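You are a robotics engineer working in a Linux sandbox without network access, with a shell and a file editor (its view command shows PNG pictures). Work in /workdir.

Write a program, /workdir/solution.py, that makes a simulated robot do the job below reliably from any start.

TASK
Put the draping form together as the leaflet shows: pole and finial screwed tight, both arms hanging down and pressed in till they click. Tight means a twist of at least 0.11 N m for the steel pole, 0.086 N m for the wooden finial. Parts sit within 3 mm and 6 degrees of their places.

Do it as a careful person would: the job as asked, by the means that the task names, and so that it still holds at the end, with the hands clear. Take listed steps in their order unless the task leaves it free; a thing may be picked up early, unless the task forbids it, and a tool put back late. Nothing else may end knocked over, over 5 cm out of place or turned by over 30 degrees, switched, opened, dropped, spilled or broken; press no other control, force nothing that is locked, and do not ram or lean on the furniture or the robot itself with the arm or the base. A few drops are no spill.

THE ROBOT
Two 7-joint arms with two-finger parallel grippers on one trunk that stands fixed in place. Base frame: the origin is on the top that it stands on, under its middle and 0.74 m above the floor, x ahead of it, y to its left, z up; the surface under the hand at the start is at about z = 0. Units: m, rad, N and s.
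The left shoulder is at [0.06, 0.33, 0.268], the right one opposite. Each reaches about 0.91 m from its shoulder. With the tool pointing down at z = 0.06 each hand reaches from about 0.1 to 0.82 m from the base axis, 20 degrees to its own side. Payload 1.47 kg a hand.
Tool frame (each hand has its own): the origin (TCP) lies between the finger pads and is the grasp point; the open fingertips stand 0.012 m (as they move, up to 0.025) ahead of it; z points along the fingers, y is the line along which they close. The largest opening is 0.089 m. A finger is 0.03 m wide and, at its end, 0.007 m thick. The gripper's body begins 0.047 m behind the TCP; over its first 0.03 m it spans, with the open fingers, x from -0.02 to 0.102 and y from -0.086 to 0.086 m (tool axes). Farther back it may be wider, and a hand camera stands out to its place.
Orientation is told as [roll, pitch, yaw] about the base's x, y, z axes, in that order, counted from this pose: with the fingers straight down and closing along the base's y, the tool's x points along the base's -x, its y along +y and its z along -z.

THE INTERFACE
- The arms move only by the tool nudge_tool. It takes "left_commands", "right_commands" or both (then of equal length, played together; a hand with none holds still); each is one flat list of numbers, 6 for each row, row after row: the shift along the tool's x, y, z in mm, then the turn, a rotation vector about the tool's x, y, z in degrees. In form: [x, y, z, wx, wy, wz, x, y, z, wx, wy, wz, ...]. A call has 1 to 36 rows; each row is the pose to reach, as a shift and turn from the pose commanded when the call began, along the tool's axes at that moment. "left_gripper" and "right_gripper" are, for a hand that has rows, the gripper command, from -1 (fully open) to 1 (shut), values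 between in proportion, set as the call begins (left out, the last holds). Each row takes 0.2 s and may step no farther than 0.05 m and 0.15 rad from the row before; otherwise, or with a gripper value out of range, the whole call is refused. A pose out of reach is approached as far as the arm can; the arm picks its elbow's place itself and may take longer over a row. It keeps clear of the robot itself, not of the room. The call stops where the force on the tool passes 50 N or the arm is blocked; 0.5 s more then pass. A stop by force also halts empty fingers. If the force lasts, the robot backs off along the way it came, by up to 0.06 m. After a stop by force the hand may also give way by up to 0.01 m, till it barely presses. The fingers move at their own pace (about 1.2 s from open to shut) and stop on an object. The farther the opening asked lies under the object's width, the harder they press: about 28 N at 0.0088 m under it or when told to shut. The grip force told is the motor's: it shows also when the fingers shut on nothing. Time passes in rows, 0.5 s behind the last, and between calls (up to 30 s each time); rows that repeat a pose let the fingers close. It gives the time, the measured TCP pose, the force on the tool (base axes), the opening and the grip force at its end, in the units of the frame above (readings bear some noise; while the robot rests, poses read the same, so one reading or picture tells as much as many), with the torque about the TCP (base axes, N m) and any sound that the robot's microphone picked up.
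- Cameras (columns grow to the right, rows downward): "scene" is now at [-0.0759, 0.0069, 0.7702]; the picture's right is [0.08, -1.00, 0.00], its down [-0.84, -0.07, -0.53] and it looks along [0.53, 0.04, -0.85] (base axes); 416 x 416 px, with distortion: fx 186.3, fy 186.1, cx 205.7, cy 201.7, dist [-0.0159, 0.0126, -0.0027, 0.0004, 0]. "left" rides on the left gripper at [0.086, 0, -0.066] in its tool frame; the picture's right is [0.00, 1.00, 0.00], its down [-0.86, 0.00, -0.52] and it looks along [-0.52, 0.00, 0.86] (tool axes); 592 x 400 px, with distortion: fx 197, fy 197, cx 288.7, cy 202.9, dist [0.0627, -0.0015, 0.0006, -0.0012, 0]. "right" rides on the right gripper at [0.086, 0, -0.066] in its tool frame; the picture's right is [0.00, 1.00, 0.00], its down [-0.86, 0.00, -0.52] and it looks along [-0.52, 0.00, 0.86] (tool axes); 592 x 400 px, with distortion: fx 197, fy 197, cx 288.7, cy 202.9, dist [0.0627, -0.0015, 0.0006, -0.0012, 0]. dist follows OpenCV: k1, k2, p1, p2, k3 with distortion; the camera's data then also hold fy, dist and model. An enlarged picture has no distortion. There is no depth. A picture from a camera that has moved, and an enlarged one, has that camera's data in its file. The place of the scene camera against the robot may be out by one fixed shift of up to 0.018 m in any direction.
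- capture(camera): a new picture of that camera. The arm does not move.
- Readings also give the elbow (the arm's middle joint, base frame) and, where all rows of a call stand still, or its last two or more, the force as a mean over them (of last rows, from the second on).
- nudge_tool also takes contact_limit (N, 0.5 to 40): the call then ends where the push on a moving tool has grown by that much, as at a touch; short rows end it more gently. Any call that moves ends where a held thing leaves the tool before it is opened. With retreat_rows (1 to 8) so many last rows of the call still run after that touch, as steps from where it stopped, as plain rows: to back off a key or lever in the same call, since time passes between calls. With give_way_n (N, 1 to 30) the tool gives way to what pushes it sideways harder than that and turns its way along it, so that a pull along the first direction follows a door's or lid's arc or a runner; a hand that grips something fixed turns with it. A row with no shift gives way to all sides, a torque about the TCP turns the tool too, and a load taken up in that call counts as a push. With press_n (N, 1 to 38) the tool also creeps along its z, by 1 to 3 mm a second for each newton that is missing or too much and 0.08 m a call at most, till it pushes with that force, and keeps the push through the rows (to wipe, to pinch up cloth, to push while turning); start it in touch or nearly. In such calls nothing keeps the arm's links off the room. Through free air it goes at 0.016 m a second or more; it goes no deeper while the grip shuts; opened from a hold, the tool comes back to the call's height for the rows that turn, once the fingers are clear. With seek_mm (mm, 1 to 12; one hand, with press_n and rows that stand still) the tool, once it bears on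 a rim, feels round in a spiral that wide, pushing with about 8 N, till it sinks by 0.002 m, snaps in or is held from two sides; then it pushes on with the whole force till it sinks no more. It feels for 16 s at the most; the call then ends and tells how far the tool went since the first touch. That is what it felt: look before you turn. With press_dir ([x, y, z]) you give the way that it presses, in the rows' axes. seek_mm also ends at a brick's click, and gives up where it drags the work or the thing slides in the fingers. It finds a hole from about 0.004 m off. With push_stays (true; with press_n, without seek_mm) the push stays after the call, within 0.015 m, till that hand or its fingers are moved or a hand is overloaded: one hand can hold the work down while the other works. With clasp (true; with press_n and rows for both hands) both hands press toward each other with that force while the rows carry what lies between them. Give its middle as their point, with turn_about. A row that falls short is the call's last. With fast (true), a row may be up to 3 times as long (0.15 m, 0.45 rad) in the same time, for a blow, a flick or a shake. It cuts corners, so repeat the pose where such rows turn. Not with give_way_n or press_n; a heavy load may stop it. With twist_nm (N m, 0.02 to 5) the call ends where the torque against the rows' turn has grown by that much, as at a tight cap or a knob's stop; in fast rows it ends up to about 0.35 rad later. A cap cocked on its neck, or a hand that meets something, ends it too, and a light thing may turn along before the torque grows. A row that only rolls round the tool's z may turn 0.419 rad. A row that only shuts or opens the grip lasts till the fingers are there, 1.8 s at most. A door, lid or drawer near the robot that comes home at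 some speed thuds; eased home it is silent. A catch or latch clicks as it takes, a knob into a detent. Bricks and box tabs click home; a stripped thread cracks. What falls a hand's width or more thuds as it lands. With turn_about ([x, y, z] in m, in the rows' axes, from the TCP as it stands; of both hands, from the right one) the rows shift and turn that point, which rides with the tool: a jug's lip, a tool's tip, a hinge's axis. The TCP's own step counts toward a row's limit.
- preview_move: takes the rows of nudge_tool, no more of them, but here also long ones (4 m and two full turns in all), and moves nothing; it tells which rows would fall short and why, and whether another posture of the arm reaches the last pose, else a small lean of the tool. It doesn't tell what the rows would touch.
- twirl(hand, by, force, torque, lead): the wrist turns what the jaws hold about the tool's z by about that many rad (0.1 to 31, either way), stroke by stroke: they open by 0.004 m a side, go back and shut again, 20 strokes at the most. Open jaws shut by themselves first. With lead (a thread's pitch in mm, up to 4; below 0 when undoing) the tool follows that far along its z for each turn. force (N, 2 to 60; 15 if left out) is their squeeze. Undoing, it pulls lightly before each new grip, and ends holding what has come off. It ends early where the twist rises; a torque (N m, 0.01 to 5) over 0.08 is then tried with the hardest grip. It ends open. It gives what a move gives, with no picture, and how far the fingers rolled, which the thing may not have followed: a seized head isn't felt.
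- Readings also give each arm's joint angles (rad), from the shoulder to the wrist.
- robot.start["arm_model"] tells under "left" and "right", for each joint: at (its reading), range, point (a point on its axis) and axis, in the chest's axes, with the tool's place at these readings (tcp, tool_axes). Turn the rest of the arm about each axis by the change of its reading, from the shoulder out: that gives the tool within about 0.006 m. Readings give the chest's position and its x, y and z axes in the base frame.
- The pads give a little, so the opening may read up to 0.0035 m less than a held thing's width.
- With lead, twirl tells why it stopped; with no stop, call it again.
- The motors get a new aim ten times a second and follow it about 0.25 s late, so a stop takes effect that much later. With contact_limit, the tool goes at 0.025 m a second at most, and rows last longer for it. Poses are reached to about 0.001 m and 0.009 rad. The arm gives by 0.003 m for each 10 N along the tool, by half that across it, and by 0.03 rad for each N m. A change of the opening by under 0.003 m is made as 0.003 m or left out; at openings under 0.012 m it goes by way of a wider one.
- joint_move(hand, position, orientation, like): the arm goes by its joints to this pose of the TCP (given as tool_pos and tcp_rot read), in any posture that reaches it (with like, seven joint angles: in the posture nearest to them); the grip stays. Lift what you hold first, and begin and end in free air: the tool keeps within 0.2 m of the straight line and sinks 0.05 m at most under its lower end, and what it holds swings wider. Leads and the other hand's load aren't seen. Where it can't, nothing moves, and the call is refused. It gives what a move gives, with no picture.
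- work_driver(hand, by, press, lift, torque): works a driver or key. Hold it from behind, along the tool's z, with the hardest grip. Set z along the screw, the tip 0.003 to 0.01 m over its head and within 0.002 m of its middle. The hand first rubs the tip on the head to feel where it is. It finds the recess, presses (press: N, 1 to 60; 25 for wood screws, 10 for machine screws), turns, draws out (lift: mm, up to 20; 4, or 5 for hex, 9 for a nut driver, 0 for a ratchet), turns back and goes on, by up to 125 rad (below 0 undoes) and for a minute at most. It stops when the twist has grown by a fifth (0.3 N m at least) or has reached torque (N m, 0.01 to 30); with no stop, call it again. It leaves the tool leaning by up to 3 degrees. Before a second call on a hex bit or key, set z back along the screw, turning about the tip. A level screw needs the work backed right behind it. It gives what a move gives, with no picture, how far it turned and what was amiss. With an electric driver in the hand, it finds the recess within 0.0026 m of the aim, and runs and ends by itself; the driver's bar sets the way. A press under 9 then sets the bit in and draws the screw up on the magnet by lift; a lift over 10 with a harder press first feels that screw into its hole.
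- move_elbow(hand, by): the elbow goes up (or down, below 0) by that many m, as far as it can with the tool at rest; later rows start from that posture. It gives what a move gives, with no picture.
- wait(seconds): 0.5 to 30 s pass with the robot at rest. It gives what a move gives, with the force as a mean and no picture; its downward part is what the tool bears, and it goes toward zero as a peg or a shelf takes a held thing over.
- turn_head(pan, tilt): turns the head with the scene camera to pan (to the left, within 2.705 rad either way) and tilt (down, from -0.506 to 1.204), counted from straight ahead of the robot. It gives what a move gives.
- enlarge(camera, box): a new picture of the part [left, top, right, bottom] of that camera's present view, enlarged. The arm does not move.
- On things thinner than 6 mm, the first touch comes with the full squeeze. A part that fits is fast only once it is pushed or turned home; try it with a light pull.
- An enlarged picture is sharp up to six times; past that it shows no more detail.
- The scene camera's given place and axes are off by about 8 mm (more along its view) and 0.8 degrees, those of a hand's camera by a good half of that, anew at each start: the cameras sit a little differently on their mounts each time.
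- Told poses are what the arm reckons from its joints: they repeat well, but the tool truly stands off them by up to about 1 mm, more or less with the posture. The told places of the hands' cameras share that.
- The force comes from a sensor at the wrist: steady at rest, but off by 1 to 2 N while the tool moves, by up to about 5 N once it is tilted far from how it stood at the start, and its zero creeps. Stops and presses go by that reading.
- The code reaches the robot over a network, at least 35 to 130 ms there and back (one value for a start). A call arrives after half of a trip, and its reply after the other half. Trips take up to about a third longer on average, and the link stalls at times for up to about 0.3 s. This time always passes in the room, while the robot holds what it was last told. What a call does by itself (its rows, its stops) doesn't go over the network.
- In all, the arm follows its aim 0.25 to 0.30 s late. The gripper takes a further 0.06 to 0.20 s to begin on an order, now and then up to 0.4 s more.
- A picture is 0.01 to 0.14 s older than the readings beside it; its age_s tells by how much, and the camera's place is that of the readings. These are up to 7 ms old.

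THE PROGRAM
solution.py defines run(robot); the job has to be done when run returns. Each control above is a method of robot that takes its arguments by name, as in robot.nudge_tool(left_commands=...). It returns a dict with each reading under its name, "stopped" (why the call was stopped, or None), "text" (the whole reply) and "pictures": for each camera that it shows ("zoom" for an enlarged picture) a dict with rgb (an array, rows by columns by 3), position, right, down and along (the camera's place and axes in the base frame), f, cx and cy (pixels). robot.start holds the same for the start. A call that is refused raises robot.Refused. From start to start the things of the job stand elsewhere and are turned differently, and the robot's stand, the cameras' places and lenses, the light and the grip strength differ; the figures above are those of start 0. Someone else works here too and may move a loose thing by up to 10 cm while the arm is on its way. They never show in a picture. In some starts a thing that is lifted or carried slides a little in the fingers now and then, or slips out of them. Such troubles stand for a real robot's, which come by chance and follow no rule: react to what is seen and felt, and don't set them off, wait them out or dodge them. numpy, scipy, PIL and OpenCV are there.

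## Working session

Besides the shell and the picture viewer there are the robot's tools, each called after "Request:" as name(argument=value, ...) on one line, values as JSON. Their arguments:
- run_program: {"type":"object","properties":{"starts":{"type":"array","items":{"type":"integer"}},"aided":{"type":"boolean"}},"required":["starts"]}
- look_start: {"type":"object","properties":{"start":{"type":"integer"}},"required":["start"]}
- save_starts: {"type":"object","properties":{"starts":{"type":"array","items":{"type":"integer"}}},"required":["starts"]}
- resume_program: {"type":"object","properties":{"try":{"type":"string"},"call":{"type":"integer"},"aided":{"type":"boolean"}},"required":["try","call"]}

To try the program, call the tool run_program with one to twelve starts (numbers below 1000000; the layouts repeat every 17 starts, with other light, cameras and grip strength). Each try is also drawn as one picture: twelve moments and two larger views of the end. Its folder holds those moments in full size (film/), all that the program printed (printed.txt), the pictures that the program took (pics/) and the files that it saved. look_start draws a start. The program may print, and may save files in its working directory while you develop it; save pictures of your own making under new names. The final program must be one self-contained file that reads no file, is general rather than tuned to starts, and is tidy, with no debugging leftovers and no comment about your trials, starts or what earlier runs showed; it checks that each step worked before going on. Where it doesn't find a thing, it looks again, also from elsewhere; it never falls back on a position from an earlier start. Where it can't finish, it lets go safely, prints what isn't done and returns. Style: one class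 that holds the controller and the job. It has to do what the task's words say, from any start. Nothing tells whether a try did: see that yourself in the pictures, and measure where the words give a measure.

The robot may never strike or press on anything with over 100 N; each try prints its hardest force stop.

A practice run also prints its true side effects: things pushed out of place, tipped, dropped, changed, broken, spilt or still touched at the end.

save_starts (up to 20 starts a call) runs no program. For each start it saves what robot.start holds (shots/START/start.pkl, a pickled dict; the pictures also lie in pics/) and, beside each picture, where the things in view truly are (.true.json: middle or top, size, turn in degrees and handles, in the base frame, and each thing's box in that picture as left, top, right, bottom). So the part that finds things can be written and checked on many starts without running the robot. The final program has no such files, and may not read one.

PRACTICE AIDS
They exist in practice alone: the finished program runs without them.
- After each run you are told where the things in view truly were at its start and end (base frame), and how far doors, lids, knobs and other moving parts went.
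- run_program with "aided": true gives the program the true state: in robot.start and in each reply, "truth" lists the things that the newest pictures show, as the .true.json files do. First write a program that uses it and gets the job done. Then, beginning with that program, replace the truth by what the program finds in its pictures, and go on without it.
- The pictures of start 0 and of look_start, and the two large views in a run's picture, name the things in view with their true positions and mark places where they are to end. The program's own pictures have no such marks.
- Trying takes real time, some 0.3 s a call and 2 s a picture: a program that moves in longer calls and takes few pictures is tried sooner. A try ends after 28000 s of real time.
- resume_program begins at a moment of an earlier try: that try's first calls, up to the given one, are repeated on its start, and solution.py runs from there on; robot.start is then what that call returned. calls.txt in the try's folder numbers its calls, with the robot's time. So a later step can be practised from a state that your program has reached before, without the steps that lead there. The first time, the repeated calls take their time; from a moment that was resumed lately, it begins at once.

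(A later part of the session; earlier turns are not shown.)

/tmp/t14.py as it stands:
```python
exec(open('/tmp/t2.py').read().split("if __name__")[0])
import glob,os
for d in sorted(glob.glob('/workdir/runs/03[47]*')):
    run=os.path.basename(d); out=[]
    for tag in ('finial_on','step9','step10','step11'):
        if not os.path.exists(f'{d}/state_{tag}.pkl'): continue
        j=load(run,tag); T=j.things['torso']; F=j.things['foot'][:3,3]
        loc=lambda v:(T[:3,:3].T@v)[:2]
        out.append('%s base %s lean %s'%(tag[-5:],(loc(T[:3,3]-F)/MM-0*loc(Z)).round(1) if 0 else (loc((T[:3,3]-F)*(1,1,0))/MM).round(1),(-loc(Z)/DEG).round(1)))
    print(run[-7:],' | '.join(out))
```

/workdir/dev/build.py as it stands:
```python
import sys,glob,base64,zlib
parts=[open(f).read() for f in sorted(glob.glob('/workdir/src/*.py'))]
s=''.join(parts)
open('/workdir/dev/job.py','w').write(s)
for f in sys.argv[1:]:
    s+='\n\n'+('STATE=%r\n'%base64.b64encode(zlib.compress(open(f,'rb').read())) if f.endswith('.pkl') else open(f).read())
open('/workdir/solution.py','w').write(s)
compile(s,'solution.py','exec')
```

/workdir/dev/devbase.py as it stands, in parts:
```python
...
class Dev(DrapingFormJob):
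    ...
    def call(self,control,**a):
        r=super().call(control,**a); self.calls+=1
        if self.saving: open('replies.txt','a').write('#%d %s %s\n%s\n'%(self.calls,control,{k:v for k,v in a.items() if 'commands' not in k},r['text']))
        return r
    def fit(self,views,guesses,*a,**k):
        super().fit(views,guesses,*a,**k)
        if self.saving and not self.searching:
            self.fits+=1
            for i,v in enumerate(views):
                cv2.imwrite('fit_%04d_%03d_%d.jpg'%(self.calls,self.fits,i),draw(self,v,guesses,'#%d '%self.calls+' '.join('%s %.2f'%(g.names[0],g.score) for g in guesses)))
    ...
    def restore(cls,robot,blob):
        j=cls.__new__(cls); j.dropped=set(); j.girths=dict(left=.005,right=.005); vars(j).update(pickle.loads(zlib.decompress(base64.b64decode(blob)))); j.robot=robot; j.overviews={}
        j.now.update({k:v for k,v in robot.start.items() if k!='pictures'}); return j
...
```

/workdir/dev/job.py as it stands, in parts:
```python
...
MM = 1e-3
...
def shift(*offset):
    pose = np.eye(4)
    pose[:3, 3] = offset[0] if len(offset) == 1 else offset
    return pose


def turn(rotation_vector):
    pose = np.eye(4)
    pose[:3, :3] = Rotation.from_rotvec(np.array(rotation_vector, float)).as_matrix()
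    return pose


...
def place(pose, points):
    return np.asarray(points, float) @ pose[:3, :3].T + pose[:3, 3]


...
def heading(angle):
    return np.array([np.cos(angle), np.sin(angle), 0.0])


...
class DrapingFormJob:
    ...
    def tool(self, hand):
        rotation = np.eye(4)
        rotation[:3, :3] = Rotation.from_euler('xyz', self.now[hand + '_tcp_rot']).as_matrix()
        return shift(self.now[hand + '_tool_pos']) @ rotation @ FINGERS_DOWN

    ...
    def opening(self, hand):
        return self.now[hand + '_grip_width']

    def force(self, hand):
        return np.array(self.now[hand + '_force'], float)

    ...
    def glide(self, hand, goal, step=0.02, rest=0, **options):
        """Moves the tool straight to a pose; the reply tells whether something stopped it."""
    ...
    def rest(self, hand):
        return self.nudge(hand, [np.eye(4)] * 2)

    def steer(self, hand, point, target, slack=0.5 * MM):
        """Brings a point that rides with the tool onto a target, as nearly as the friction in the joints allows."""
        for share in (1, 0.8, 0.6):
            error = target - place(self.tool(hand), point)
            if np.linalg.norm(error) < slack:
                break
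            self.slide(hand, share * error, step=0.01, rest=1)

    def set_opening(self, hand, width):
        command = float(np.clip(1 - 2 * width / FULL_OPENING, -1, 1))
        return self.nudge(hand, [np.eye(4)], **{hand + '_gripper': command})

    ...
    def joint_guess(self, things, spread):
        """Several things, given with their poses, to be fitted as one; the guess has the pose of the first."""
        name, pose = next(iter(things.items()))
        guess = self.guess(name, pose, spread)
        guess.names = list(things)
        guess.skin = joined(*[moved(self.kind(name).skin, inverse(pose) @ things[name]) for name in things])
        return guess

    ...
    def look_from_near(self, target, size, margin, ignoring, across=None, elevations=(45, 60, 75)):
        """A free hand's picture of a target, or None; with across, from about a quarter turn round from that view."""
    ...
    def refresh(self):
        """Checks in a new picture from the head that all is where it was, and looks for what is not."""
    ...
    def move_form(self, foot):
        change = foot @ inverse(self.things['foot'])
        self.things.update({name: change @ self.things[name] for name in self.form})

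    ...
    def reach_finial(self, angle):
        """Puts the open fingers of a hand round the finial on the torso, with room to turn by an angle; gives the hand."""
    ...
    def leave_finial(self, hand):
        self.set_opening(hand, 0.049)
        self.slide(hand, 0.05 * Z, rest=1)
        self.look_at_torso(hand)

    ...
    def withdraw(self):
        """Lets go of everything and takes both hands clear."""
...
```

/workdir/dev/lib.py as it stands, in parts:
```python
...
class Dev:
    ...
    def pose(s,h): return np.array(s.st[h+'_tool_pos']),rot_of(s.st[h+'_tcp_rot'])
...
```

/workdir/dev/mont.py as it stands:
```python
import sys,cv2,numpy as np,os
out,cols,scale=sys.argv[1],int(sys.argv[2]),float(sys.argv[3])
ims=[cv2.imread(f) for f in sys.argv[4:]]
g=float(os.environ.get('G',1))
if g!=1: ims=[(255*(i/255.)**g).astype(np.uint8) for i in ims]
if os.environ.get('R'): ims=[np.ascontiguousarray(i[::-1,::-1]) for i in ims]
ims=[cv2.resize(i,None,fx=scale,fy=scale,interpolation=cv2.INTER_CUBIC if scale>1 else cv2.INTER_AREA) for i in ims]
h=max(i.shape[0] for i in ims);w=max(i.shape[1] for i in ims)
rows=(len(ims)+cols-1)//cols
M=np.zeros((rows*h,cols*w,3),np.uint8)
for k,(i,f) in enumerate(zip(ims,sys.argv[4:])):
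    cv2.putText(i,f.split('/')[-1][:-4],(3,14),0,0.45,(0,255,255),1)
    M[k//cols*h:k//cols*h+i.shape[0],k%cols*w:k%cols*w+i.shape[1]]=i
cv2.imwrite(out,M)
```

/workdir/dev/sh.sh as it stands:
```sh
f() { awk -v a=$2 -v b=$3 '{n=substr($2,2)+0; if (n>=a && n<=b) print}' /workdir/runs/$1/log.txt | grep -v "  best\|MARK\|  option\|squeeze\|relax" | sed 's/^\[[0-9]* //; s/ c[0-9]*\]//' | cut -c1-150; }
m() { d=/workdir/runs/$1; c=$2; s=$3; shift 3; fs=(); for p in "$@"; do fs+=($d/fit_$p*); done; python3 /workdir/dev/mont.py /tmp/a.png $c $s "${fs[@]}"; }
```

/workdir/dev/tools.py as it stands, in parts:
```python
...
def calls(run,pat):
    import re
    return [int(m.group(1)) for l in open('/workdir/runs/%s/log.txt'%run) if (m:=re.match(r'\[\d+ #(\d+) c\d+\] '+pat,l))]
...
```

```bash
cd /workdir; ls runs/037_start88 | grep -v "^fit_\|^rec_" | head -40; python3 /tmp/t14.py; tail -30 runs/037_start88/printed.txt; df -h /workdir | tail -1; cat src/30_vision.py
```

```text
calls.txt
film
film.png
log.txt
pics
printed.txt
replies.txt
solution.py
state_arm 1_offered.pkl
state_arm 2_offered.pkl
state_cage_taken.pkl
state_finial_on.pkl
state_finial_taken.pkl
state_located.pkl
state_plate_taken.pkl
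state_pole_taken.pkl
state_ring_taken.pkl
state_setback_7_0.pkl
state_setback_7_1.pkl
state_setback_8_0.pkl
state_step0.pkl
state_step1.pkl
state_step10.pkl
state_step11.pkl
state_step2.pkl
state_step3.pkl
state_step4.pkl
state_step5.pkl
state_step6.pkl
state_step7.pkl
state_step8.pkl
state_step9.pkl
state_torso_taken.pkl
start81 al_on base [0.5 0.5] lean [ 0.7 -0. ] | step9 base [ 0.9 -0.1] lean [0.7 0.2] | tep10 base [-0.1 -1.1] lean [1.3 0. ] | tep11 base [-0.6  0.3] lean [-1.3 -0.2]
start82 al_on base [-0.8  1. ] lean [ 0.5 -0.5] | step9 base [-2.3  0.4] lean [ 0.8 -0.8] | tep10 base [ 0.3 -0.7] lean [0.5 0.6] | tep11 base [-1.2 -1.5] lean [-1.  -0.1]
start83 al_on base [-1.   1.1] lean [ 0.2 -0.3] | step9 base [-2.   1.1] lean [ 1.6 -0.4] | tep10 base [ 1.5 -2.5] lean [-1.4  1.1] | tep11 base [0.5 2.2] lean [ 0.6 -0.3]
start84 al_on base [-1.6 -1.8] lean [0.4 1. ] | step9 base [-2.1  1.3] lean [ 0.7 -0.6] | tep10 base [-2.3 -1.7] lean [1.2 0.1] | tep11 base [-2.6 -0.7] lean [ 0.8 -0.6]
start86 al_on base [0.6 0.2] lean [-0.1  0. ] | step9 base [1.1 1.1] lean [-1.   0.3] | tep10 base [0.8 0.2] lean [0.6 0.8] | tep11 base [-6.4  4.2] lean [ 0.5 -1.7]
start91 al_on base [1.2 1.3] lean [0.5 0. ] | step9 base [-0.3  2. ] lean [ 0.6 -0.2] | tep10 base [-2.4 -6.3] lean [ 0.2 -0.3]
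tart108 al_on base [-1.9  1.9] lean [ 0.7 -1.1] | step9 base [-1.4  0.4] lean [ 0.6 -1. ] | tep10 base [-0.3  2.6] lean [ 0.9 -1.3] | tep11 base [-3.1  2.9] lean [ 0.8 -0.2]
start85 al_on base [-0.9  0.3] lean [0.4 0.1] | step9 base [-1.7 -0.6] lean [ 0.5 -0.6] | tep10 base [-0.2 -0.4] lean [1.1 0.7] | tep11 base [-0.1 -3.4] lean [-0.2 -0. ]
start88 al_on base [2.  1.2] lean [-0.3 -0.5] | step9 base [2.1 3.3] lean [-0.5 -1.2] | tep10 base [-0.6 -3.9] lean [0.5 1.1] | tep11 base [1.4 3.9] lean [-0.8 -1.3]
start89 al_on base [-0.4 -0.1] lean [ 0.7 -0.6] | step9 base [-0.   0.2] lean [ 0.9 -0.6] | tep10 base [-0.7  0.7] lean [-0.1 -1. ] | tep11 base [ 1.5 -2.3] lean [-1.1  0.4]
start90 al_on base [-1.6 -0.6] lean [-0.5  1.4] | step9 base [ 1.3 -1.9] lean [-2.   0.6] | tep10 base [-1.9  0.4] lean [1.1 1.5] | tep11 base [1.7 0.8] lean [ 0.1 -1.7]
start94 al_on base [1.2 0.5] lean [-0.3  0.2] | step9 base [0.1 1.2] lean [-0.2 -0.6] | tep10 base [ 1.2 -3. ] lean [0.1 1.6] | tep11 base [-1.7  0.6] lean [ 0.8 -1.4]
the torso: the torso slipped out of the fingers
the torso: the torso slipped out of the fingers
the neck plate: the plate slipped out of the fingers
The draping form is put together.
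/dev/vda        252G  7.0G   75G   9% /
    # ---- Pictures ----

    def view_of(self, camera, picture):
        """A picture without distortion, with the camera's pose and the state of both hands."""
        fx, fy = picture['f'], picture.get('fy', picture['f'])
        lens = np.array([[fx, 0, picture['cx']], [0, fy, picture['cy']], [0, 0, 1]])
        rgb = np.asarray(picture['rgb'])
        if picture.get('dist') is not None:
            rgb = cv2.undistort(rgb, lens, np.array(picture['dist'], float))
        return SimpleNamespace(
            camera=camera, rgb=rgb, lens=lens, told=frame(picture['position'], picture['along'], picture['down']),
            tools={hand: self.tool(hand) for hand in HANDS}, openings={hand: self.opening(hand) for hand in HANDS},
            balls=self.robot_balls(camera))

    def robot_balls(self, camera):
        """Centres and radii of the balls round as much of the robot as can block this camera's view."""
        balls = [self.standing_balls(hand, balls=HAND_BALLS[:0 if hand == camera else None]) for hand in HANDS]
        balls.append((np.array([(0, 0, .04), (.03, 0, .09), (-.01, 0, .14)]), np.array([.058, .045, .04])))
        return [np.concatenate(field) for field in zip(*balls)]

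    def capture(self, camera):
        self.lenses[camera] = self.call('capture', camera=camera)['pictures'][camera]
        return self.view_of(camera, self.lenses[camera])

    def eye(self, view):
        return view.told @ self.mounts[view.camera]

    @staticmethod
    def pixels(lens, points):
        """Where points given in the camera's frame appear."""
        return (points @ lens.T)[..., :2] / np.maximum(points[..., 2:], 1e-4)

    def zoom(self, camera, points, margin=0.008):
        """An enlarged picture that holds these points."""
        start = self.lenses[camera]
        told = (frame(start['position'], start['along'], start['down']) if camera == 'scene'
                else self.tool(camera) @ HAND_CAMERA)
        seen = place(inverse(told @ self.mounts[camera]), np.reshape(points, (-1, 3)))
        spots = start['f'] * seen[:, :2] / np.maximum(seen[:, 2:], 0.01) + (start['cx'], start['cy'])
        size = np.array(np.shape(start['rgb'])[1::-1])
        span = np.ptp(spots, axis=0) + 2 * margin * start['f'] / max(seen[:, 2].mean(), 0.05)
        half = size * np.clip((span / size).max(), 1 / 6, 0.9) / 2
        middle = np.clip((spots.min(axis=0) + spots.max(axis=0)) / 2, half, size - half)
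        corners = np.rint(np.r_[middle - half, middle + half]).astype(int).tolist()
        return self.view_of(camera, self.call('enlarge', camera=camera, box=corners)['pictures']['zoom'])

    def panorama(self, camera, points, scale):
        """A picture that holds these points, enlarged by the scale and pieced together from as many tiles as that takes."""
        whole = self.capture(camera)
        size = np.array(whole.rgb.shape[1::-1])
        spots = self.pixels(whole.lens, place(inverse(self.eye(whole)), points))
        low, high = np.clip([spots.min(axis=0), spots.max(axis=0)], 0, size).astype(int)
        lens = np.diag([scale, scale, 1.0]) @ (whole.lens - np.outer((*low, 0), Z))
        canvas = tuple(((high - low) * scale).astype(int).tolist())
        rgb = cv2.warpPerspective(whole.rgb, lens @ inverse(whole.lens), canvas)
        tile = (size / scale).astype(int)
        counts = np.ceil((high - low) / (tile - 3)).astype(int)
        for left in np.linspace(low[0], high[0] - tile[0], counts[0]):
            for top in np.linspace(low[1], high[1] - tile[1], counts[1]):
                corner = np.clip((left, top), 0, size - tile).astype(int)
                piece = self.view_of(camera, self.call(
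                    'enlarge', camera=camera, box=np.r_[corner, corner + tile].tolist())['pictures']['zoom'])
                warp = lens @ whole.told[:3, :3].T @ piece.told[:3, :3] @ inverse(piece.lens)
                cv2.warpPerspective(piece.rgb, warp, canvas, rgb, borderMode=cv2.BORDER_TRANSPARENT)
        whole.rgb, whole.lens = rgb, lens
        return whole

    # ---- Fitting shapes to pictures ----

    @staticmethod
    def hidden(points, triangles, slack=0.8 * MM):
        """Which points, given in the camera's frame, lie behind one of the triangles."""
        first, second, third = triangles.transpose(1, 0, 2)
        sides = np.stack([np.cross(first, second), np.cross(second, third), np.cross(third, first)])
        volume = (sides[0] * third).sum(axis=1)
        sides, volume = sides[:, volume < -1e-14], volume[volume < -1e-14]
        ranges = np.linalg.norm(points, axis=1, keepdims=True)
        shares = (points / ranges) @ sides.transpose(0, 2, 1)
        return ((shares.max(axis=0) < 0) & (shares.sum(axis=0) * (ranges - slack) < volume)).any(axis=1)

    def behind_robot(self, view, points):
        """Which points, given in the camera's frame, lie behind the robot's arms."""
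        centres = place(inverse(self.eye(view)), view.balls[0])
        ranges = np.linalg.norm(points, axis=1, keepdims=True)
        along = (points / ranges) @ centres.T
        return (((centres ** 2).sum(axis=1) - along ** 2 < view.balls[1] ** 2) & (along > 0) & (along < ranges)).any(axis=1)

    def outline(self, view, skin, pose, screens=(), spacing=5):
        """Points along the visible edges of a skin whose pose is given in the camera's frame.

        Gives the edge and the share along it for each point, and the edge's normal in the picture."""
        edges = skin.edges
        sight = place(inverse(pose), np.zeros(3)) - edges[:, :2].mean(axis=1)
        facing = np.einsum('eka,ea->ek', edges[:, 2:], unit(sight))
        ends = place(pose, edges[:, :2])
        chosen = np.flatnonzero(((facing[:, 0] * facing[:, 1] < 0) | (skin.sharp & (facing.min(axis=1) > 0.12)))
                                & (ends[:, :, 2].min(axis=1) > 0.02))
        spots = self.pixels(view.lens, ends[chosen])
        lengths = np.minimum(np.linalg.norm(spots[:, 1] - spots[:, 0], axis=1), 2000)
        marks = np.arange(spacing / 2, lengths.sum(), spacing)
        index = np.searchsorted(np.cumsum(lengths), marks)
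        edge, share = chosen[index], 1 - (np.cumsum(lengths)[index] - marks) / lengths[index]
        normals = unit(spots[index, 1] - spots[index, 0])[:, ::-1] * (1, -1)
        points = ends[edge, 0] + share[:, None] * (ends[edge, 1] - ends[edge, 0])
        at = self.pixels(view.lens, points)
        keep = np.flatnonzero(((at > 4) & (at < np.array(view.rgb.shape[1::-1]) - 5)).all(axis=1))
        keep = keep[~self.hidden(points[keep], np.concatenate([place(pose, skin.triangles), *screens]))
                    & ~self.behind_robot(view, points[keep])]
        return edge[keep], share[keep], normals[keep]

    @staticmethod
    def slopes(view, blur):
        """The picture's colour gradients at one scale."""
        cache = view.__dict__.setdefault('slopes', {})
        if blur not in cache:
            smooth = cv2.GaussianBlur(np.sqrt(view.rgb.astype(np.float32)), (0, 0), blur)
            cache[blur] = [cv2.Sobel(smooth, cv2.CV_32F, 1 - axis, axis, scale=blur / 8) for axis in range(2)]
        return cache[blur]

    def contrast(self, view, spots, normals, blur):
        """How sharply the colour changes along the normals at these places (points by tries by 2)."""
        spots = spots.astype(np.float32)
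        across, down = (cv2.remap(slope, spots[..., 0], spots[..., 1], cv2.INTER_LINEAR) for slope in self.slopes(view, blur))
        return np.linalg.norm(across * normals[:, None, :1] + down * normals[:, None, 1:], axis=2)

    def find_edges(self, view, spots, normals, reach):
        """For each place, the way along its normal to the best edge within reach, and that edge's weight."""
        steps = np.arange(-reach - 1, reach + 1.1, 0.5)
        strength = self.contrast(view, spots[:, None] + steps[:, None] * normals[:, None], normals,
                                 1.0 if reach < 8 else 1.6)
        left, middle, right = strength[:, :-2], strength[:, 1:-1], strength[:, 2:]
        merit = np.sqrt(middle) * ((middle >= left) & (middle > right)) * np.exp(-(steps[1:-1] / reach) ** 2)
        pick = np.arange(len(spots)), merit.argmax(axis=1)
        offset = 0.25 * (right - left)[pick] / np.maximum((2 * middle - left - right)[pick], 1e-6)
        weight = np.clip((middle[pick] - 0.05) / 0.15, 0, 1) * (merit[pick] > 0)
        return steps[1:-1][pick[1]] + np.clip(offset, -0.25, 0.25), weight

    def screens(self, view, without=()):
        """Triangles, in the camera's frame, of both grippers and of all known things but those named."""
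        inward = inverse(self.eye(view))
        loads = {load[0]: view.tools[hand] @ load[1] for hand, load in self.held.items() if load}
        triangles = [place(inward @ pose, self.kind(name).skin.triangles)
                     for name, pose in {**self.things, **loads}.items() if pose is not None and name not in without]
        for hand in HANDS:
            half, tip = view.openings[hand] / 2 / MM, fingertip_reach(view.openings[hand]) / MM
            skins = [slab((-23, -52, -160), (23, 52, -46))] + [
                slab(low, high, turn(Z * angle)) for angle in (0, np.pi) for low, high in (
                    ((-16.5, half - 1, tip - 45), (16.5, half + 8.5, tip + 1.2)),
                    ((-16.5, half, tip - 45), (16.5, half + 16, tip - 8)),
                    ((-15, half * 0.4, -60), (15, half + 30, tip - 40)))]
            triangles.append(place(inward @ view.tools[hand], joined(*skins).triangles))
        return triangles

    def guess(self, name, pose, spread, hand=None, pivot=None):
        """A thing to be fitted. Its pose is in the base frame, or in the tool frame of the hand that holds it.

        The spread tells how far it may be off: along the pivot's axes in mm, and about them in degrees."""
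        kind = self.kind(name)
        return SimpleNamespace(names=[name], skin=kind.skin, pose=pose, hand=hand, score=0.0, worst=0.0, count=0,
                               credit=1.0, spread=np.array(spread) * np.repeat((MM, DEG), 3),
                               pivot=shift(place(pose, kind.middle)) if pivot is None else pivot)

    def joint_guess(self, things, spread):
        """Several things, given with their poses, to be fitted as one; the guess has the pose of the first."""
        name, pose = next(iter(things.items()))
        guess = self.guess(name, pose, spread)
        guess.names = list(things)
        guess.skin = joined(*[moved(self.kind(name).skin, inverse(pose) @ things[name]) for name in things])
        return guess

    def fit(self, views, guesses, reaches=(14, 8, 4, 2.5), camera=None):
        """Moves the guesses, and the named camera on its mount, until their outlines lie on the pictures' edges.

        Each guess gets its new pose and, as its score, the share of its outline that has an edge under it;
        worst is that share in the picture that agrees least."""
        spread = np.concatenate([guess.spread for guess in guesses]
                                + [np.repeat((5 * MM, 0.6 * DEG), 3) * (camera is not None)])
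        free = np.flatnonzero(spread > 0)
        state = np.zeros(len(free))
        screens = [self.screens(view, [name for guess in guesses for name in guess.names]) for view in views]

        def unpack(state):
            full = np.zeros(len(spread))
            full[free] = state * spread[free]
            moves = [shift(move[:3]) @ turn(move[3:]) for move in full.reshape(-1, 6)]
            poses = [guess.pivot @ move @ inverse(guess.pivot) @ guess.pose for guess, move in zip(guesses, moves)]
            inward = [inverse(self.eye(view) @ moves[-1] if view.camera == camera else self.eye(view)) for view in views]
            return poses, moves[-1], [[eye @ (view.tools[guess.hand] @ pose if guess.hand else pose)
                                       for guess, pose in zip(guesses, poses)] for view, eye in zip(views, inward)]

        def misses(state):
            seen = unpack(state)[2]
            return np.concatenate([(self.pixels(views[v].lens, place(seen[v][g], points)) * normals).sum(axis=1) - goal
                                   for v, g, points, normals, goal in marks])

        for reach in reaches:
            marks, weights = [], []
            for v, (view, poses) in enumerate(zip(views, unpack(state)[2])):
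                bodies = [place(pose, guess.skin.triangles) for guess, pose in zip(guesses, poses)]
                for g, guess in enumerate(guesses):
                    edge, share, normals = self.outline(view, guess.skin, poses[g], bodies[:g] + bodies[g + 1:] + screens[v])
                    if len(edge):
                        ends = guess.skin.edges[edge]
                        points = ends[:, 0] + share[:, None] * (ends[:, 1] - ends[:, 0])
                        spots = self.pixels(view.lens, place(poses[g], points))
                        offset, weight = self.find_edges(view, spots, normals, reach)
                        marks.append((v, g, points, normals, (spots * normals).sum(axis=1) + offset))
                        weights.append(weight)
            if not marks:
                return
            weights = np.concatenate(weights)
            for _ in range(4):
                miss = misses(state)
                jacobian = np.array([misses(state + 1e-3 * step) - miss for step in np.eye(len(free))]).T / 1e-3
                trust = 0.2 * weights / (1 + (miss / (0.3 * reach)) ** 2) ** 2
                state -= np.linalg.solve(jacobian.T @ (trust[:, None] * jacobian) + np.eye(len(free)),
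                                         jacobian.T @ (trust * miss) + state)
        hits = np.split(weights * (np.abs(misses(state)) < 1.5), np.cumsum([len(mark[2]) for mark in marks])[:-1])
        poses, mount, _ = unpack(state)
        for g, guess in enumerate(guesses):
            own = [part for part, mark in zip(hits, marks) if mark[1] == g]
            guess.pose, guess.count = poses[g], sum(map(len, own))
            guess.score = sum(map(np.sum, own)) / max(guess.count, 1)
            guess.worst = min([part.mean() for part in own if len(part) > 20], default=guess.score)
        if camera is not None:
            self.mounts[camera] = self.mounts[camera] @ mount

    def best_fit(self, views, guesses, reaches=(20, 14, 8, 4, 2.5)):
        """Fits rival guesses one by one and gives the one that the most edges speak for."""
        for guess in guesses:
            self.fit(views, [guess], reaches)
        return max(guesses, key=self.support)

    @staticmethod
    def support(guess):
        return guess.credit * guess.count * (guess.score - 0.35)

    def best_roll(self, views, guess, lead):
        """A fitted guess for an arm, or one rolled about its limb if that has this lead in support."""
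        limbs = [guess.pose @ LIMB @ turn(Z * angle) for angle in np.arange(0, 360, 6) * DEG]
        rival = self.best_fit(views, [self.guess(guess.names[0], limb @ inverse(LIMB), (1, 1, 1, .5, .5, 4), guess.hand, limb)
                                      for limb in limbs], (14, 8, 4, 2.5))
        self.note('roll', self.support(guess), self.support(rival), rotation_vector(inverse(guess.pose @ LIMB) @ rival.pose @ LIMB) / DEG)
        return rival if self.support(rival) > self.support(guess) + lead else guess

    def polish(self, views, guess):
        """Fits a guess closely. An arm looks much the same on whichever side it lies, and the torso from the back
        much as from the front, so all of these are tried."""
        turns = [(turn(Z * angle), 1) for angle in (0, np.pi)[:1 + (guess.names[0] == 'torso')]]
        if guess.names[0].startswith('arm'):
            roll = bearing((guess.pose @ LIMB)[2, :2] * (-1, 1))
            turns = [(LIMB @ turn(Z * (side * DEG - roll)) @ inverse(LIMB), 1 if abs(side) < 90 else 0.87)
                     for side in (-90, -40, -25, 25, 40, 90)]
        rivals = [SimpleNamespace(**{**vars(guess), 'pose': guess.pose @ change, 'credit': credit}) for change, credit in turns]
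        return self.best_fit(views, rivals, (30, 20, 14, 8, 4, 2.5))

    # ---- Looking ----

    @staticmethod
    def lookouts(target, distances, elevations, azimuths, rolls=(0, np.pi)):
        """Tool poses from which the hand's camera faces the target."""
        poses = []
        for distance in distances:
            for elevation in elevations:
                for azimuth in azimuths:
                    along = heading(azimuth) * np.cos(elevation) - Z * np.sin(elevation)
                    camera = frame(target - distance * along, along, heading(azimuth) * np.sin(elevation) + Z * np.cos(elevation))
                    poses += [camera @ turn(Z * roll) @ inverse(HAND_CAMERA) for roll in rolls]
        return np.array(poses)

    def obstruction(self, hand, tools, target, radius, ignoring=()):
        """For each tool pose, how much stands between the hand's camera and a ball round the target."""
        eyes = (tools @ HAND_CAMERA)[:, :3, 3]
        shares = np.linspace(0.05, 0.97, 20)
        points = eyes[:, None] + shares[:, None] * (target - eyes)[:, None]
        scenery = self.scenery()
        clear = self.distances(points, scenery)[:, :, ~np.isin(scenery.names, ('table', 'unseen', *ignoring))].min(axis=2)
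        balls = self.hand_balls(self.opening(OTHER[hand]))[0]
        centres, radii, _ = self.arm_balls(OTHER[hand], self.joints(OTHER[hand])[None], balls)
        clear = np.minimum(clear, (self.gaps(points, centres[0]) - radii).min(axis=2))
        return np.where(clear.min(axis=1) > 0, np.maximum(1 - clear / (radius * shares), 0).sum(axis=1), np.inf)

    def move_camera(self, hand, target, radius, lookouts, ignoring, penalties=0):
        """Takes the hand's camera to the best of the lookouts; tells whether any was within reach."""
        penalties = penalties + 8 * self.obstruction(hand, lookouts, target, min(radius / 2, 0.03), ignoring)
        lookouts, penalties = lookouts[np.isfinite(penalties)], penalties[np.isfinite(penalties)]
        if not len(lookouts) or self.go_to_best(hand, lookouts[:, None], [self.situation(hand)], penalties) is None:
            return False
        self.rest(hand)
        return True

    def look_at(self, hand, target, radius, *choices):
        """The hand's picture of a target from the best of some lookouts, or None."""
        return self.zoom(hand, target, radius) if self.move_camera(hand, target, radius, *choices) else None

    def look_from_near(self, target, size, margin, ignoring, across=None, elevations=(45, 60, 75)):
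        """A free hand's picture of a target, or None; with across, from about a quarter turn round from that view."""
        lookouts = self.lookouts(target, (size + 0.17, size + 0.25, size + 0.36), np.array(elevations) * DEG, AROUND)
        eyes = lookouts @ HAND_CAMERA
        penalties = 8 * np.linalg.norm(eyes[:, :3, 3] - target, axis=1)
        if across is not None:
            penalties += 8 * (eyes[:, :3, 2] @ across.told[:3, 2]) ** 2
        for hand in sorted(HANDS, key=lambda hand: np.linalg.norm(self.arms[hand].points[0] - target)):
            if self.held[hand] is None:
                self.park(OTHER[hand])
                view = self.look_at(hand, target, size + margin, lookouts, ignoring, penalties)
                if view is not None:
                    return view
        return None

    def calibrate(self, hand):
        """Finds how the hand's camera really sits on its mount, from pictures of the foot all round."""
        self.park(OTHER[hand])
        target, views = place(self.things['foot'], (0, 0, .02)), []
        for distance, elevation, azimuth in ((.24, 65, 0), (.24, 65, 90), (.24, 65, 180), (.24, 65, 270),
                                             (.19, 30, 300), (.19, 30, 60), (.15, 50, 180)):
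            lookouts = self.lookouts(target, [distance], [elevation * DEG, (elevation + 12) * DEG],
                                     (azimuth + np.arange(-40, 41, 10)) * DEG, rolls=[0])
            views.append(self.look_at(hand, target, .08, lookouts, ['foot']))
        views = [view for view in views if view is not None]
        self.mounts[hand] = np.eye(4)
        foot = self.guess('foot', self.things['foot'], (8, 8, .2, 0, 0, 0))
        self.fit(views, [foot], (40, 30, 20, 14, 8, 4, 2.5), camera=hand)
        self.note('calibrated', hand, len(views), foot.score, foot.pose[:3, 3], self.mounts[hand][:3, 3] / MM, rotation_vector(self.mounts[hand]) / DEG)
        if foot.score < 0.6 or len(views) < 3:
            self.mounts[hand] = np.eye(4)
            raise Setback(f'the {hand} camera could not be checked against the foot')
        self.things['foot'] = foot.pose
```

```bash
cd /workdir; grep "MARK step1[01]" runs/037_start90/log.txt; tail -4 runs/037_start90/calls.txt | cut -c1-150
cat > dev/x5.py <<'EOF'
def truth(j,tag):
    T={t['name']:t for t in j.call('capture',camera='scene')['truth']}
    F=np.array(T['cast iron foot']['centre'])
    print(tag,' | '.join('%s %s t%s'%(n.split()[-1],((np.array(t['centre'])-F*(1,1,0))/MM).round(1),t.get('tilt')) for n,t in T.items() if n in('steel pole','linen torso','wooden finial')), 'est', ((place(j.things['finial'],.02*Z)-j.things['foot'][:3,3])/MM).round(1), 'foot err',((j.things['foot'][:3,3]-F)[:2]/MM).round(1))
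def run(robot):
    j=Dev.restore(robot,STATE); j.quiet=True
    truth(j,'before')
    for k in range(2):
        j.refresh()
        hand=j.reach_finial(0)
        truth(j,'round')
        f0=j.force(hand)
        j.set_opening(hand,0)
        truth(j,'shut'); print(j.force(hand)-f0)
        goal=j.things['foot'][:3,3].copy(); goal[2]=j.tool(hand)[2,3]
        j.steer(hand,(0,0,0),goal)
        truth(j,'centred'); print(j.force(hand)-f0)
        j.leave_finial(hand)
        truth(j,'left')
        j.call('wait',seconds=10)
        truth(j,'later')
    j.withdraw()
EOF
python3 dev/build.py dev/devbase.py runs/037_start90/state_step11.pkl dev/x5.py
```

```text
[1141 #691 c154] MARK step10
[1333 #823 c197] MARK step11
823 1335.6 s enlarge
824 1337.6 s joint_move
825 1339.3 s joint_move
826 1341.7 s joint_move
```

Request:
resume_program(try="037_start90", call=823, aided=true)

```text
start 90: the program ran to its end; ended at 1424 s after 55 calls; force stops 0; side effects: none; picture: runs/038_start90/film.png
truly, at the start (base frame, m): cast iron foot middle [0.252, -0.086, 0.022], turned 31.0 degrees; ring pincushion middle [0.254, 0.113, 0.012], turned -44.0 degrees; skirt cage middle [0.233, 0.311, 0.039], turned -73.0 degrees; linen torso middle [0.525, -0.103, 0.131], turned -58.0 degrees; neck plate middle [0.353, -0.172, 0.005], turned 89.0 degrees; steel pole middle [0.147, 0.097, 0.119], turned -86.0 degrees; wooden finial middle [0.365, 0.047, 0.015], turned -120.0 degrees; padded arm middle [0.523, -0.36, 0.016], turned 92.0 degrees; padded arm middle [0.357, -0.332, 0.016], turned 122.0 degrees; draping form leaflet middle [0.514, 0.303, 0.133], turned -69.0 degrees; peg block middle [0.149, 0.067, 0.015], turned -86.0 degrees
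truly, at the end (base frame, m): cast iron foot middle [0.251, -0.086, 0.022], turned 31.0 degrees; ring pincushion middle [0.251, -0.086, 0.058], turned 31.0 degrees; skirt cage middle [0.251, -0.086, 0.132], turned 124.0 degrees; linen torso middle [0.251, -0.085, 0.302], turned -129.0 degrees; neck plate middle [0.252, -0.086, 0.42], turned 54.0 degrees; steel pole middle [0.251, -0.086, 0.133], turned -94.0 degrees; wooden finial middle [0.252, -0.085, 0.445], turned 111.0 degrees; padded arm middle [0.202, -0.143, 0.281], turned -39.0 degrees; padded arm middle [0.301, -0.028, 0.28], turned 141.0 degrees
before torso [ -2.   2. 302.] t1 | pole [  0.   0. 133.] t0 | finial [ -4.   3. 445.] t1 est [ -6.9   3.1 445.1] foot err [ 1.3 -0.7]
round torso [ -2.   2. 302.] t1 | pole [  0.   0. 133.] t0 | finial [ -4.   3. 445.] t1 est [ -6.    2.7 445.3] foot err [ 1.3 -0.7]
shut torso [ -2.   2. 302.] t1 | pole [  0.   0. 133.] t0 | finial [ -4.   3. 445.] t1 est [ -6.    2.7 445.3] foot err [ 1.3 -0.7]
[0.  0.2 0.1]
centred torso [  0.   0. 302.] t0 | pole [  1.   0. 133.] t0 | finial [  1.  -1. 445.] t0 est [ -6.    2.7 445.3] foot err [ 1.3 -0.7]
[-0.9  0.9  2.4]
left torso [ -1.   3. 302.] t1 | pole [  0.   0. 133.] t0 | finial [ -1.   4. 445.] t1 est [ -3.2   4.3 445.3] foot err [ 1.3 -0.7]
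later torso [ -1.   3. 302.] t1 | pole [  0.   0. 133.] t0 | finial [ -1.   4. 445.] t1 est [ -3.2   4.3 445.3] foot err [ 1.3 -0.7]
round torso [ -1.   3. 302.] t1 | pole [  0.   0. 133.] t0 | finial [ -1.   4. 445.] t1 est [ -2.9   4.3 445.3] foot err [ 1.3 -0.7]
shut torso [ -1.   2. 302.] t1 | pole [  0.   0. 133.] t0 | finial [ -2.   4. 445.] t1 est [ -2.9   4.3 445.3] foot err [ 1.3 -0.7]
[0.  0.  0.2]
centred torso [  1.   0. 302.] t0 | pole [  1.   0. 133.] t0 | finial [  1.  -1. 445.] t0 est [ -2.9   4.3 445.3] foot err [ 1.3 -0.7]
[-0.8  1.2 -0.4]
left torso [  0.   1. 302.] t0 | pole [  0.   0. 133.] t0 | finial [  1.   1. 445.] t0 est [ -1.1   0.5 445.3] foot err [ 1.3 -0.7]
later torso [  0.   1. 302.] t0 | pole [  0.   0. 133.] t0 | finial [  1.   1. 445.] t0 est [ -1.1   0.5 445.3] foot err [ 1.3 -0.7]
```

```bash
cd /workdir; cat > dev/x5.py <<'EOF'
def truth(j,tag):
    T={t['name']:t for t in j.call('capture',camera='scene')['truth']}
    F=np.array(T['cast iron foot']['centre'])
    f=lambda n:((np.array(T[n]['centre'])-F)[:2]/MM).round(0)
    return '%s T%s F%s'%(tag,f('linen torso'),f('wooden finial'))
def lower(j):
    views=[]
    for _ in range(2):
        views.append(j.look_from_near(place(j.things['foot'],.05*Z),.08,0,['foot','pole','ring','cage'],*views,elevations=(15,30)))
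    g=j.joint_guess({n:j.things[n] for n in ('foot','pole','ring','cage')},(3,3,.2,0,0,0))
    j.fit(views,[g],(30,20,14,8,4,2.5))
    T={t['name']:t for t in j.call('capture',camera='scene')['truth']}
    print('lower',g.score,g.count,g.pose[:2,3],j.things['foot'][:2,3],T['cast iron foot']['centre'])
    j.move_form(g.pose)
def run(robot):
    j=Dev.restore(robot,STATE); j.quiet=True; j.saving=False
    j.refresh()
    lower(j)
    hand=j.reach_finial(np.pi/2)
    centre=j.aims[hand].copy(); centre[:2,3]=j.things['foot'][:2,3]
    rng=np.random.default_rng(1)
    for k in range(9):
        out=[]
        j.set_opening(hand,0)
        j.glide(hand,shift(.005*heading(rng.uniform(0,6.3)))@centre,rest=1)
        j.set_opening(hand,.049)
        out.append(truth(j,'pushed'))
        if k%3==0:
            for a in (0,np.pi/2):
                j.glide(hand,centre@turn(-Z*a),rest=1); j.steer(hand,(0,0,0),centre[:3,3])
                j.set_opening(hand,.029); j.rest(hand); out.append(truth(j,'caged %.1f'%(j.opening(hand)/MM)))
                j.set_opening(hand,.049)
        elif k%3==1:
            for a in (0,np.pi/2):
                j.glide(hand,centre@turn(-Z*a),rest=1); j.steer(hand,(0,0,0),centre[:3,3])
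                f0=j.force(hand); j.set_opening(hand,0); j.rest(hand); out.append(truth(j,'shut')+str((j.force(hand)-f0).round(1)))
                j.set_opening(hand,.049)
        else:
            j.glide(hand,centre,rest=1); j.steer(hand,(0,0,0),centre[:3,3])
            j.set_opening(hand,.029)
            j.glide(hand,centre@turn(-Z*np.pi/2),rest=1); out.append(truth(j,'turned'))
            j.set_opening(hand,.049)
        j.call('wait',seconds=2)
        out.append(truth(j,'end'))
        print(k%3,' '.join(out))
        j.glide(hand,centre)
    j.leave_finial(hand)
    j.withdraw()
EOF
python3 dev/build.py dev/devbase.py runs/037_start90/state_step11.pkl dev/x5.py
```

```text
(no output)
```

Request:
resume_program(try="037_start90", call=823, aided=true)

```text
start 90: the program ran to its end; ended at 1580 s after 183 calls; force stops 0; side effects: none; picture: runs/039_start90/film.png
truly, at the start (base frame, m): cast iron foot middle [0.252, -0.086, 0.022], turned 31.0 degrees; ring pincushion middle [0.254, 0.113, 0.012], turned -44.0 degrees; skirt cage middle [0.233, 0.311, 0.039], turned -73.0 degrees; linen torso middle [0.525, -0.103, 0.131], turned -58.0 degrees; neck plate middle [0.353, -0.172, 0.005], turned 89.0 degrees; steel pole middle [0.147, 0.097, 0.119], turned -86.0 degrees; wooden finial middle [0.365, 0.047, 0.015], turned -120.0 degrees; padded arm middle [0.523, -0.36, 0.016], turned 92.0 degrees; padded arm middle [0.357, -0.332, 0.016], turned 122.0 degrees; draping form leaflet middle [0.514, 0.303, 0.133], turned -69.0 degrees; peg block middle [0.149, 0.067, 0.015], turned -86.0 degrees
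truly, at the end (base frame, m): cast iron foot middle [0.251, -0.086, 0.022], turned 31.0 degrees; ring pincushion middle [0.251, -0.086, 0.058], turned 31.0 degrees; skirt cage middle [0.252, -0.085, 0.132], turned 124.0 degrees; linen torso middle [0.251, -0.086, 0.302], turned -129.0 degrees; neck plate middle [0.251, -0.089, 0.42], turned 54.0 degrees; steel pole middle [0.251, -0.086, 0.133], turned -94.0 degrees; wooden finial middle [0.25, -0.088, 0.445], turned 111.0 degrees; padded arm middle [0.202, -0.143, 0.28], turned -39.0 degrees; padded arm middle [0.3, -0.029, 0.281], turned 141.0 degrees
lower 0.5578824458635845 1439 [ 0.2504 -0.0856] [ 0.2523 -0.0867] [0.251, -0.086, 0.022]
0 pushed T[-3.  1.] F[-5.  1.] caged 28.9 T[-2.  0.] F[-4. -1.] caged 28.9 T[-2.  2.] F[-3.  2.] end T[-2.  2.] F[-4.  3.]
1 pushed T[1. 0.] F[ 1. -1.] shut T[0. 1.] F[1. 1.][0.  0.  0.4] shut T[-1.  1.] F[-1.  0.][-0.1  0.1  0. ] end T[-1.  1.] F[-1.  0.]
2 pushed T[0. 2.] F[1. 3.] turned T[-1.  2.] F[-1.  3.] end T[-1.  2.] F[-1.  3.]
0 pushed T[1. 0.] F[4. 0.] caged 28.9 T[1. 2.] F[3. 2.] caged 28.9 T[0. 1.] F[1. 0.] end T[0. 1.] F[1. 0.]
1 pushed T[-1.  2.] F[-1.  4.] shut T[0. 1.] F[1. 1.][0.  0.  0.3] shut T[-1.  1.] F[-1.  0.][-0.2  0.   0.4] end T[-1.  1.] F[-1.  0.]
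2 pushed T[-2.  2.] F[-3.  3.] turned T[-1.  0.] F[-2.  0.] end T[-1.  0.] F[-2.  0.]
0 pushed T[-1. -1.] F[-1. -3.] caged 28.9 T[-1.  1.] F[-2. -1.] caged 28.9 T[-1.  1.] F[-2.  0.] end T[-1.  1.] F[-2.  0.]
1 pushed T[-2.  1.] F[-5.  1.] shut T[-2.  0.] F[-3. -2.][-0.1  0.2  0.1] shut T[0. 1.] F[0. 0.][ 0.  -0.1  0.1] end T[-1.  0.] F[-1. -1.]
2 pushed T[-2.  0.] F[-5. -1.] turned T[0. 0.] F[ 0. -2.] end T[0. 0.] F[-1. -2.]
```

```bash
cd /workdir; source dev/sh.sh; f 037_start88 392 530 | head -70; sed -n '405,417p;428,439p' runs/037_start88/calls.txt | cut -c1-100; grep -A14 "^#41[2-7] " runs/037_start88/replies.txt | grep -i "^#\|stopped\|heard\|_grip_width\|_tool_pos" | cut -c1-160
```

```text
#392 close look plate 0.6766 0.6766 331 [-0.2493 -0.9694 0.0556]
#399 refresh 0.8541 286 [2.34 -0.36 0.01] []
#407 inspected torso [0.7917 0.8235 0.5011 0.512 0.8209 0.5021 0.5097 0.7948 0] 0.8099 [0.498 -0.0434 -0.0002] [0.00 0.00 1.00]
#407 tilt torso 0
#411 close look torso 0.734 0.734 280 [-0.2376 0.5468 -0.0192]
#413 close look torso 0.7201 0.6855 556 [-0.0996 -0.151 -0.0068]
#416 closed torso 0.0349 27.8 [-0.7 -0.1 0.4]
#416 SETBACK the torso the torso slipped out of the fingers
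#422 refresh 0.8337 283 [2.43 -0.37 0.01] []
#429 inspected torso [0.8531 0.7385 0.3863 0.3725 0.7326 0.8565 0.3769 0.4206 0] 0.8095 [0.4993 -0.043 -0] [0.00 0.00 1.00]
#429 tilt torso 0
#433 close look torso 0.7664 0.7664 300 [0.3774 0.2537 -0.0061]
#435 close look torso 0.7314 0.7229 603 [-0.0211 -0.048 0.0032]
#438 closed torso 0.0349 27.6 [-0.9 0.3 0.4]
#438 SETBACK the torso the torso slipped out of the fingers
#445 refresh 0.8427 284 [2.19 -0.39 0.01] []
#453 inspected torso [0.8291 0.759 0.3672 0.4152 0.8247 0.4082 0.4614 0.7605 0] 0.8297 [0.4998 -0.0441 -0.0001] [0.00 0.00 1.00]
#453 tilt torso 0
#457 close look torso 0.743 0.743 294 [-0.0214 0.1521 0.0096]
#459 close look torso 0.7555 0.7423 582 [-0.0658 -0.2306 -0.0058]
#462 closed torso 0.0352 27.2 [-1.00 0.00 0.40]
#464 load torso 0.7844 243 [-0.1645 -0.3955 0.4857] [0.0408 0.4071 0.1237]
#468 load torso 0.7815 253 [0.0461 -0.0047 0.6642] [-0.0657 -0.0277 0.0408]
#474 line up torso 0.5191 776 [0.9006 0.2424 0.3151] 0.5167 473 [-3.07 1.42 0.03]
#480 line up torso 0.5208 767 [-0.1334 0.1515 0.1648] 0.5243 547 [0.7532 0.2064 -0.0174]
#482 lowered torso False 48.75 [0.2 -0.2 -0.2] [0 0] [0.6142 0.3841]
#483 lowered torso False 29.05 [0 -0.2 -0.2] [0 0] [0.4142 0.3841]
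#484 lowered torso False 9.15 [0.4 0.1 -0.3] [0 0] [0.814 -0.6181]
#485 lowered torso False -0.7437 [1.40 0.10 2.50] [0 0] [-0.235 0.9795]
#493 refresh 0.7238 259 [6.06 -1.84 0.04] []
#502 inspected plate [0.8787 0.3213 0.8818 0.3505 0] 0.853 [0.3892 0.0578 0.0001] [0.00 0.00 1.00]
#502 tilt plate 0
#506 close look plate 0.7214 0.7214 325 [0.0981 0.0456 -0.0406]
#508 close look plate 0.6552 0.629 628 [-0.0818 -0.1341 -0.0302]
#511 closed plate 0.0352 28.1 [1.10 0.30 1.70]
#511 SETBACK the neck plate the plate slipped out of the fingers
#518 refresh 0.7355 258 [6.03 -1.83 0.03] []
#526 inspected plate [0.8433 0.2752 0.8438 0.3681 0] 0.842 [0.3901 0.0569 0.0003] [0.00 0.00 1.00]
#526 tilt plate 0
#530 close look plate 0.7106 0.7106 326 [-0.251 0.1583 -0.003]
405 664.0 s joint_move
406 665.0 s nudge_tool
407 665.2 s enlarge
408 668.8 s nudge_tool
409 670.4 s joint_move
410 671.4 s nudge_tool
411 671.5 s enlarge
412 673.3 s nudge_tool
413 673.4 s enlarge
414 674.7 s nudge_tool
415 677.0 s nudge_tool
416 678.4 s nudge_tool
417 680.4 s nudge_tool
428 694.5 s joint_move
429 695.5 s nudge_tool
430 695.7 s enlarge
431 699.6 s nudge_tool
432 701.1 s joint_move
433 702.1 s nudge_tool
434 702.3 s enlarge
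435 704.0 s nudge_tool
436 704.1 s enlarge
437 705.5 s nudge_tool
438 707.5 s nudge_tool
439 709.0 s nudge_tool
#412 nudge_tool {}
left_tool_pos: [0.2004, 0.5599, 0.5]
left_grip_width: 0.0477
right_tool_pos: [0.4978, -0.0432, 0.2823]
right_grip_width: 0.0464
#413 enlarge {'camera': 'right', 'box': [158, 89, 422, 268]}
#414 nudge_tool {}
left_tool_pos: [0.2004, 0.5599, 0.5]
left_grip_width: 0.0477
right_tool_pos: [0.4983, -0.0428, 0.2777]
right_grip_width: 0.0464
#415 nudge_tool {'contact_limit': 5}
left_tool_pos: [0.2004, 0.5599, 0.5]
left_grip_width: 0.0477
right_tool_pos: [0.4977, -0.043, 0.2469]
right_grip_width: 0.0464
#416 nudge_tool {'right_gripper': 1.0}
left_tool_pos: [0.2004, 0.5599, 0.5]
left_grip_width: 0.0477
right_tool_pos: [0.4975, -0.0432, 0.2474]
#417 joint_move {'hand': 'right', 'position': [0.4570551348138221, -0.3793846820968457, 0.445027185915301], 'like': [0.03996123253635042, -0.21432638818306562, 
left_tool_pos: [0.2004, 0.5598, 0.4997]
left_grip_width: 0.0477
right_tool_pos: [0.4571, -0.3785, 0.4442]
right_grip_width: 0.0
```

```bash
cd /workdir; sed -n '415,420p;510,514p' runs/037_start88/calls.txt | cut -c1-100; for r in runs/0[23]*; do grep -h "slipped out" $r/log.txt 2>/dev/null | sed "s|^|$(basename $r) |" | cut -c1-120; done
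```

```text
415 677.0 s nudge_tool
416 678.4 s nudge_tool
417 680.4 s nudge_tool
418 682.6 s joint_move
419 683.9 s joint_move
420 684.0 s capture
510 800.0 s enlarge
511 801.0 s nudge_tool
512 803.1 s nudge_tool
513 805.1 s nudge_tool
514 806.1 s nudge_tool
025_start35 [210 #143 c30] SETBACK screwing the pole on the pole slipped out of the fingers
026_start51 [419 #242 c42] SETBACK the cage the cage slipped out of the fingers
026_start53 [176 #115 c21] SETBACK screwing the pole on the pole slipped out of the fingers
026_start59 [739 #508 c77] SETBACK the finial the finial slipped out of the fingers
026_start62     raise Setback(f'the {load[0]} slipped out of the fingers')
026_start62 <run_path>.Setback: the cage slipped out of the fingers
027_start54 [230 #151 c41] SETBACK making room the plate slipped out of the fingers
027_start54 [278 #184 c48] SETBACK making room the plate slipped out of the fingers
027_start54 [331 #218 c54] SETBACK making room the plate slipped out of the fingers
027_start54 [676 #430 c85] SETBACK the cage the cage slipped out of the fingers
027_start63 [499 #292 c81] SETBACK the pincushion the ring slipped out of the fingers
027_start63 [819 #525 c122] SETBACK the neck plate the plate slipped out of the fingers
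028_start70 [1137 #613 c137] SETBACK the first arm the arm 1 slipped out of the fingers
029_start72 [665 #430 c118] SETBACK the neck plate the plate slipped out of the fingers
029_start72 [712 #463 c123] SETBACK the neck plate the plate slipped out of the fingers
032_start72 [838 #583 c25] SETBACK the neck plate the plate slipped out of the fingers
033_start0 [454 #269 c51] SETBACK the pincushion the ring slipped out of the fingers
033_start0 [605 #372 c88] SETBACK the cage the cage slipped out of the fingers
033_start0 [767 #479 c134] SETBACK the neck plate the plate slipped out of the fingers
033_start3 [292 #200 c49] SETBACK screwing the pole on the pole slipped out of the fingers
033_start3 [632 #380 c83] SETBACK the pincushion the ring slipped out of the fingers
033_start3 [823 #511 c119] SETBACK the cage the cage slipped out of the fingers
034_start81 [493 #321 c62] SETBACK making room the finial slipped out of the fingers
034_start81 [724 #505 c92] SETBACK making room the finial slipped out of the fingers
034_start82 [411 #257 c56] SETBACK the cage the cage slipped out of the fingers
034_start86 [931 #612 c136] SETBACK the neck plate the plate slipped out of the fingers
034_start86 [1132 #772 c181] SETBACK the neck plate the plate slipped out of the fingers
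034_start86 [1174 #800 c187] SETBACK the neck plate the plate slipped out of the fingers
034_start91 [431 #270 c63] SETBACK the pincushion the ring slipped out of the fingers
034_start91 [532 #349 c78] SETBACK the cage the cage slipped out of the fingers
037_start88 [680 #416 c134] SETBACK the torso the torso slipped out of the fingers
037_start88 [710 #438 c140] SETBACK the torso the torso slipped out of the fingers
037_start88 [806 #511 c154] SETBACK the neck plate the plate slipped out of the fingers
037_start89 [1015 #548 c145] SETBACK the first arm the arm 1 slipped out of the fingers
```

```bash
cd /workdir; python3 - <<'EOF'
import glob,re,os
for d in sorted(glob.glob('runs/0[23]*')):
    if not os.path.exists(d+'/log.txt') or '033' in d: continue
    last=None; calls=open(d+'/calls.txt').read().splitlines()
    for l in open(d+'/log.txt'):
        m=re.match(r'\[(\d+) #(\d+)',l)
        if not m: continue
        if ' closed ' in l: last=int(m[2]),int(m[1])
        if 'SETBACK' in l and 'slipped' in l and last: print(d[5:],l.split(' the ')[-2][:22],'calls after closing',int(m[2])-last[0],'secs',int(m[1])-last[1])
EOF
```

```text
025_start35 pole slipped out of calls after closing 25 secs 51
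026_start51 cage slipped out of calls after closing 0 secs 1
026_start53 pole slipped out of calls after closing 15 secs 35
026_start59 finial slipped out of calls after closing 18 secs 62
027_start54 plate slipped out of calls after closing 2 secs 6
027_start54 plate slipped out of calls after closing 2 secs 6
027_start54 plate slipped out of calls after closing 4 secs 9
027_start54 cage slipped out of calls after closing 0 secs 1
027_start63 ring slipped out of calls after closing 4 secs 6
027_start63 plate slipped out of calls after closing 0 secs 2
028_start70 arm 1 slipped out of calls after closing 55 secs 85
029_start72 plate slipped out of calls after closing 0 secs 2
029_start72 plate slipped out of calls after closing 3 secs 6
032_start72 plate slipped out of calls after closing 33 secs 45
034_start81 finial slipped out of calls after closing 0 secs 1
034_start81 finial slipped out of calls after closing 0 secs 1
034_start82 cage slipped out of calls after closing 0 secs 1
034_start86 plate slipped out of calls after closing 3 secs 7
034_start86 plate slipped out of calls after closing 7 secs 11
034_start86 plate slipped out of calls after closing 0 secs 3
034_start91 ring slipped out of calls after closing 0 secs 2
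034_start91 cage slipped out of calls after closing 0 secs 2
037_start88 torso slipped out of calls after closing 0 secs 2
037_start88 torso slipped out of calls after closing 0 secs 1
037_start88 plate slipped out of calls after closing 0 secs 1
037_start89 arm 1 slipped out of calls after closing 6 secs 10
```

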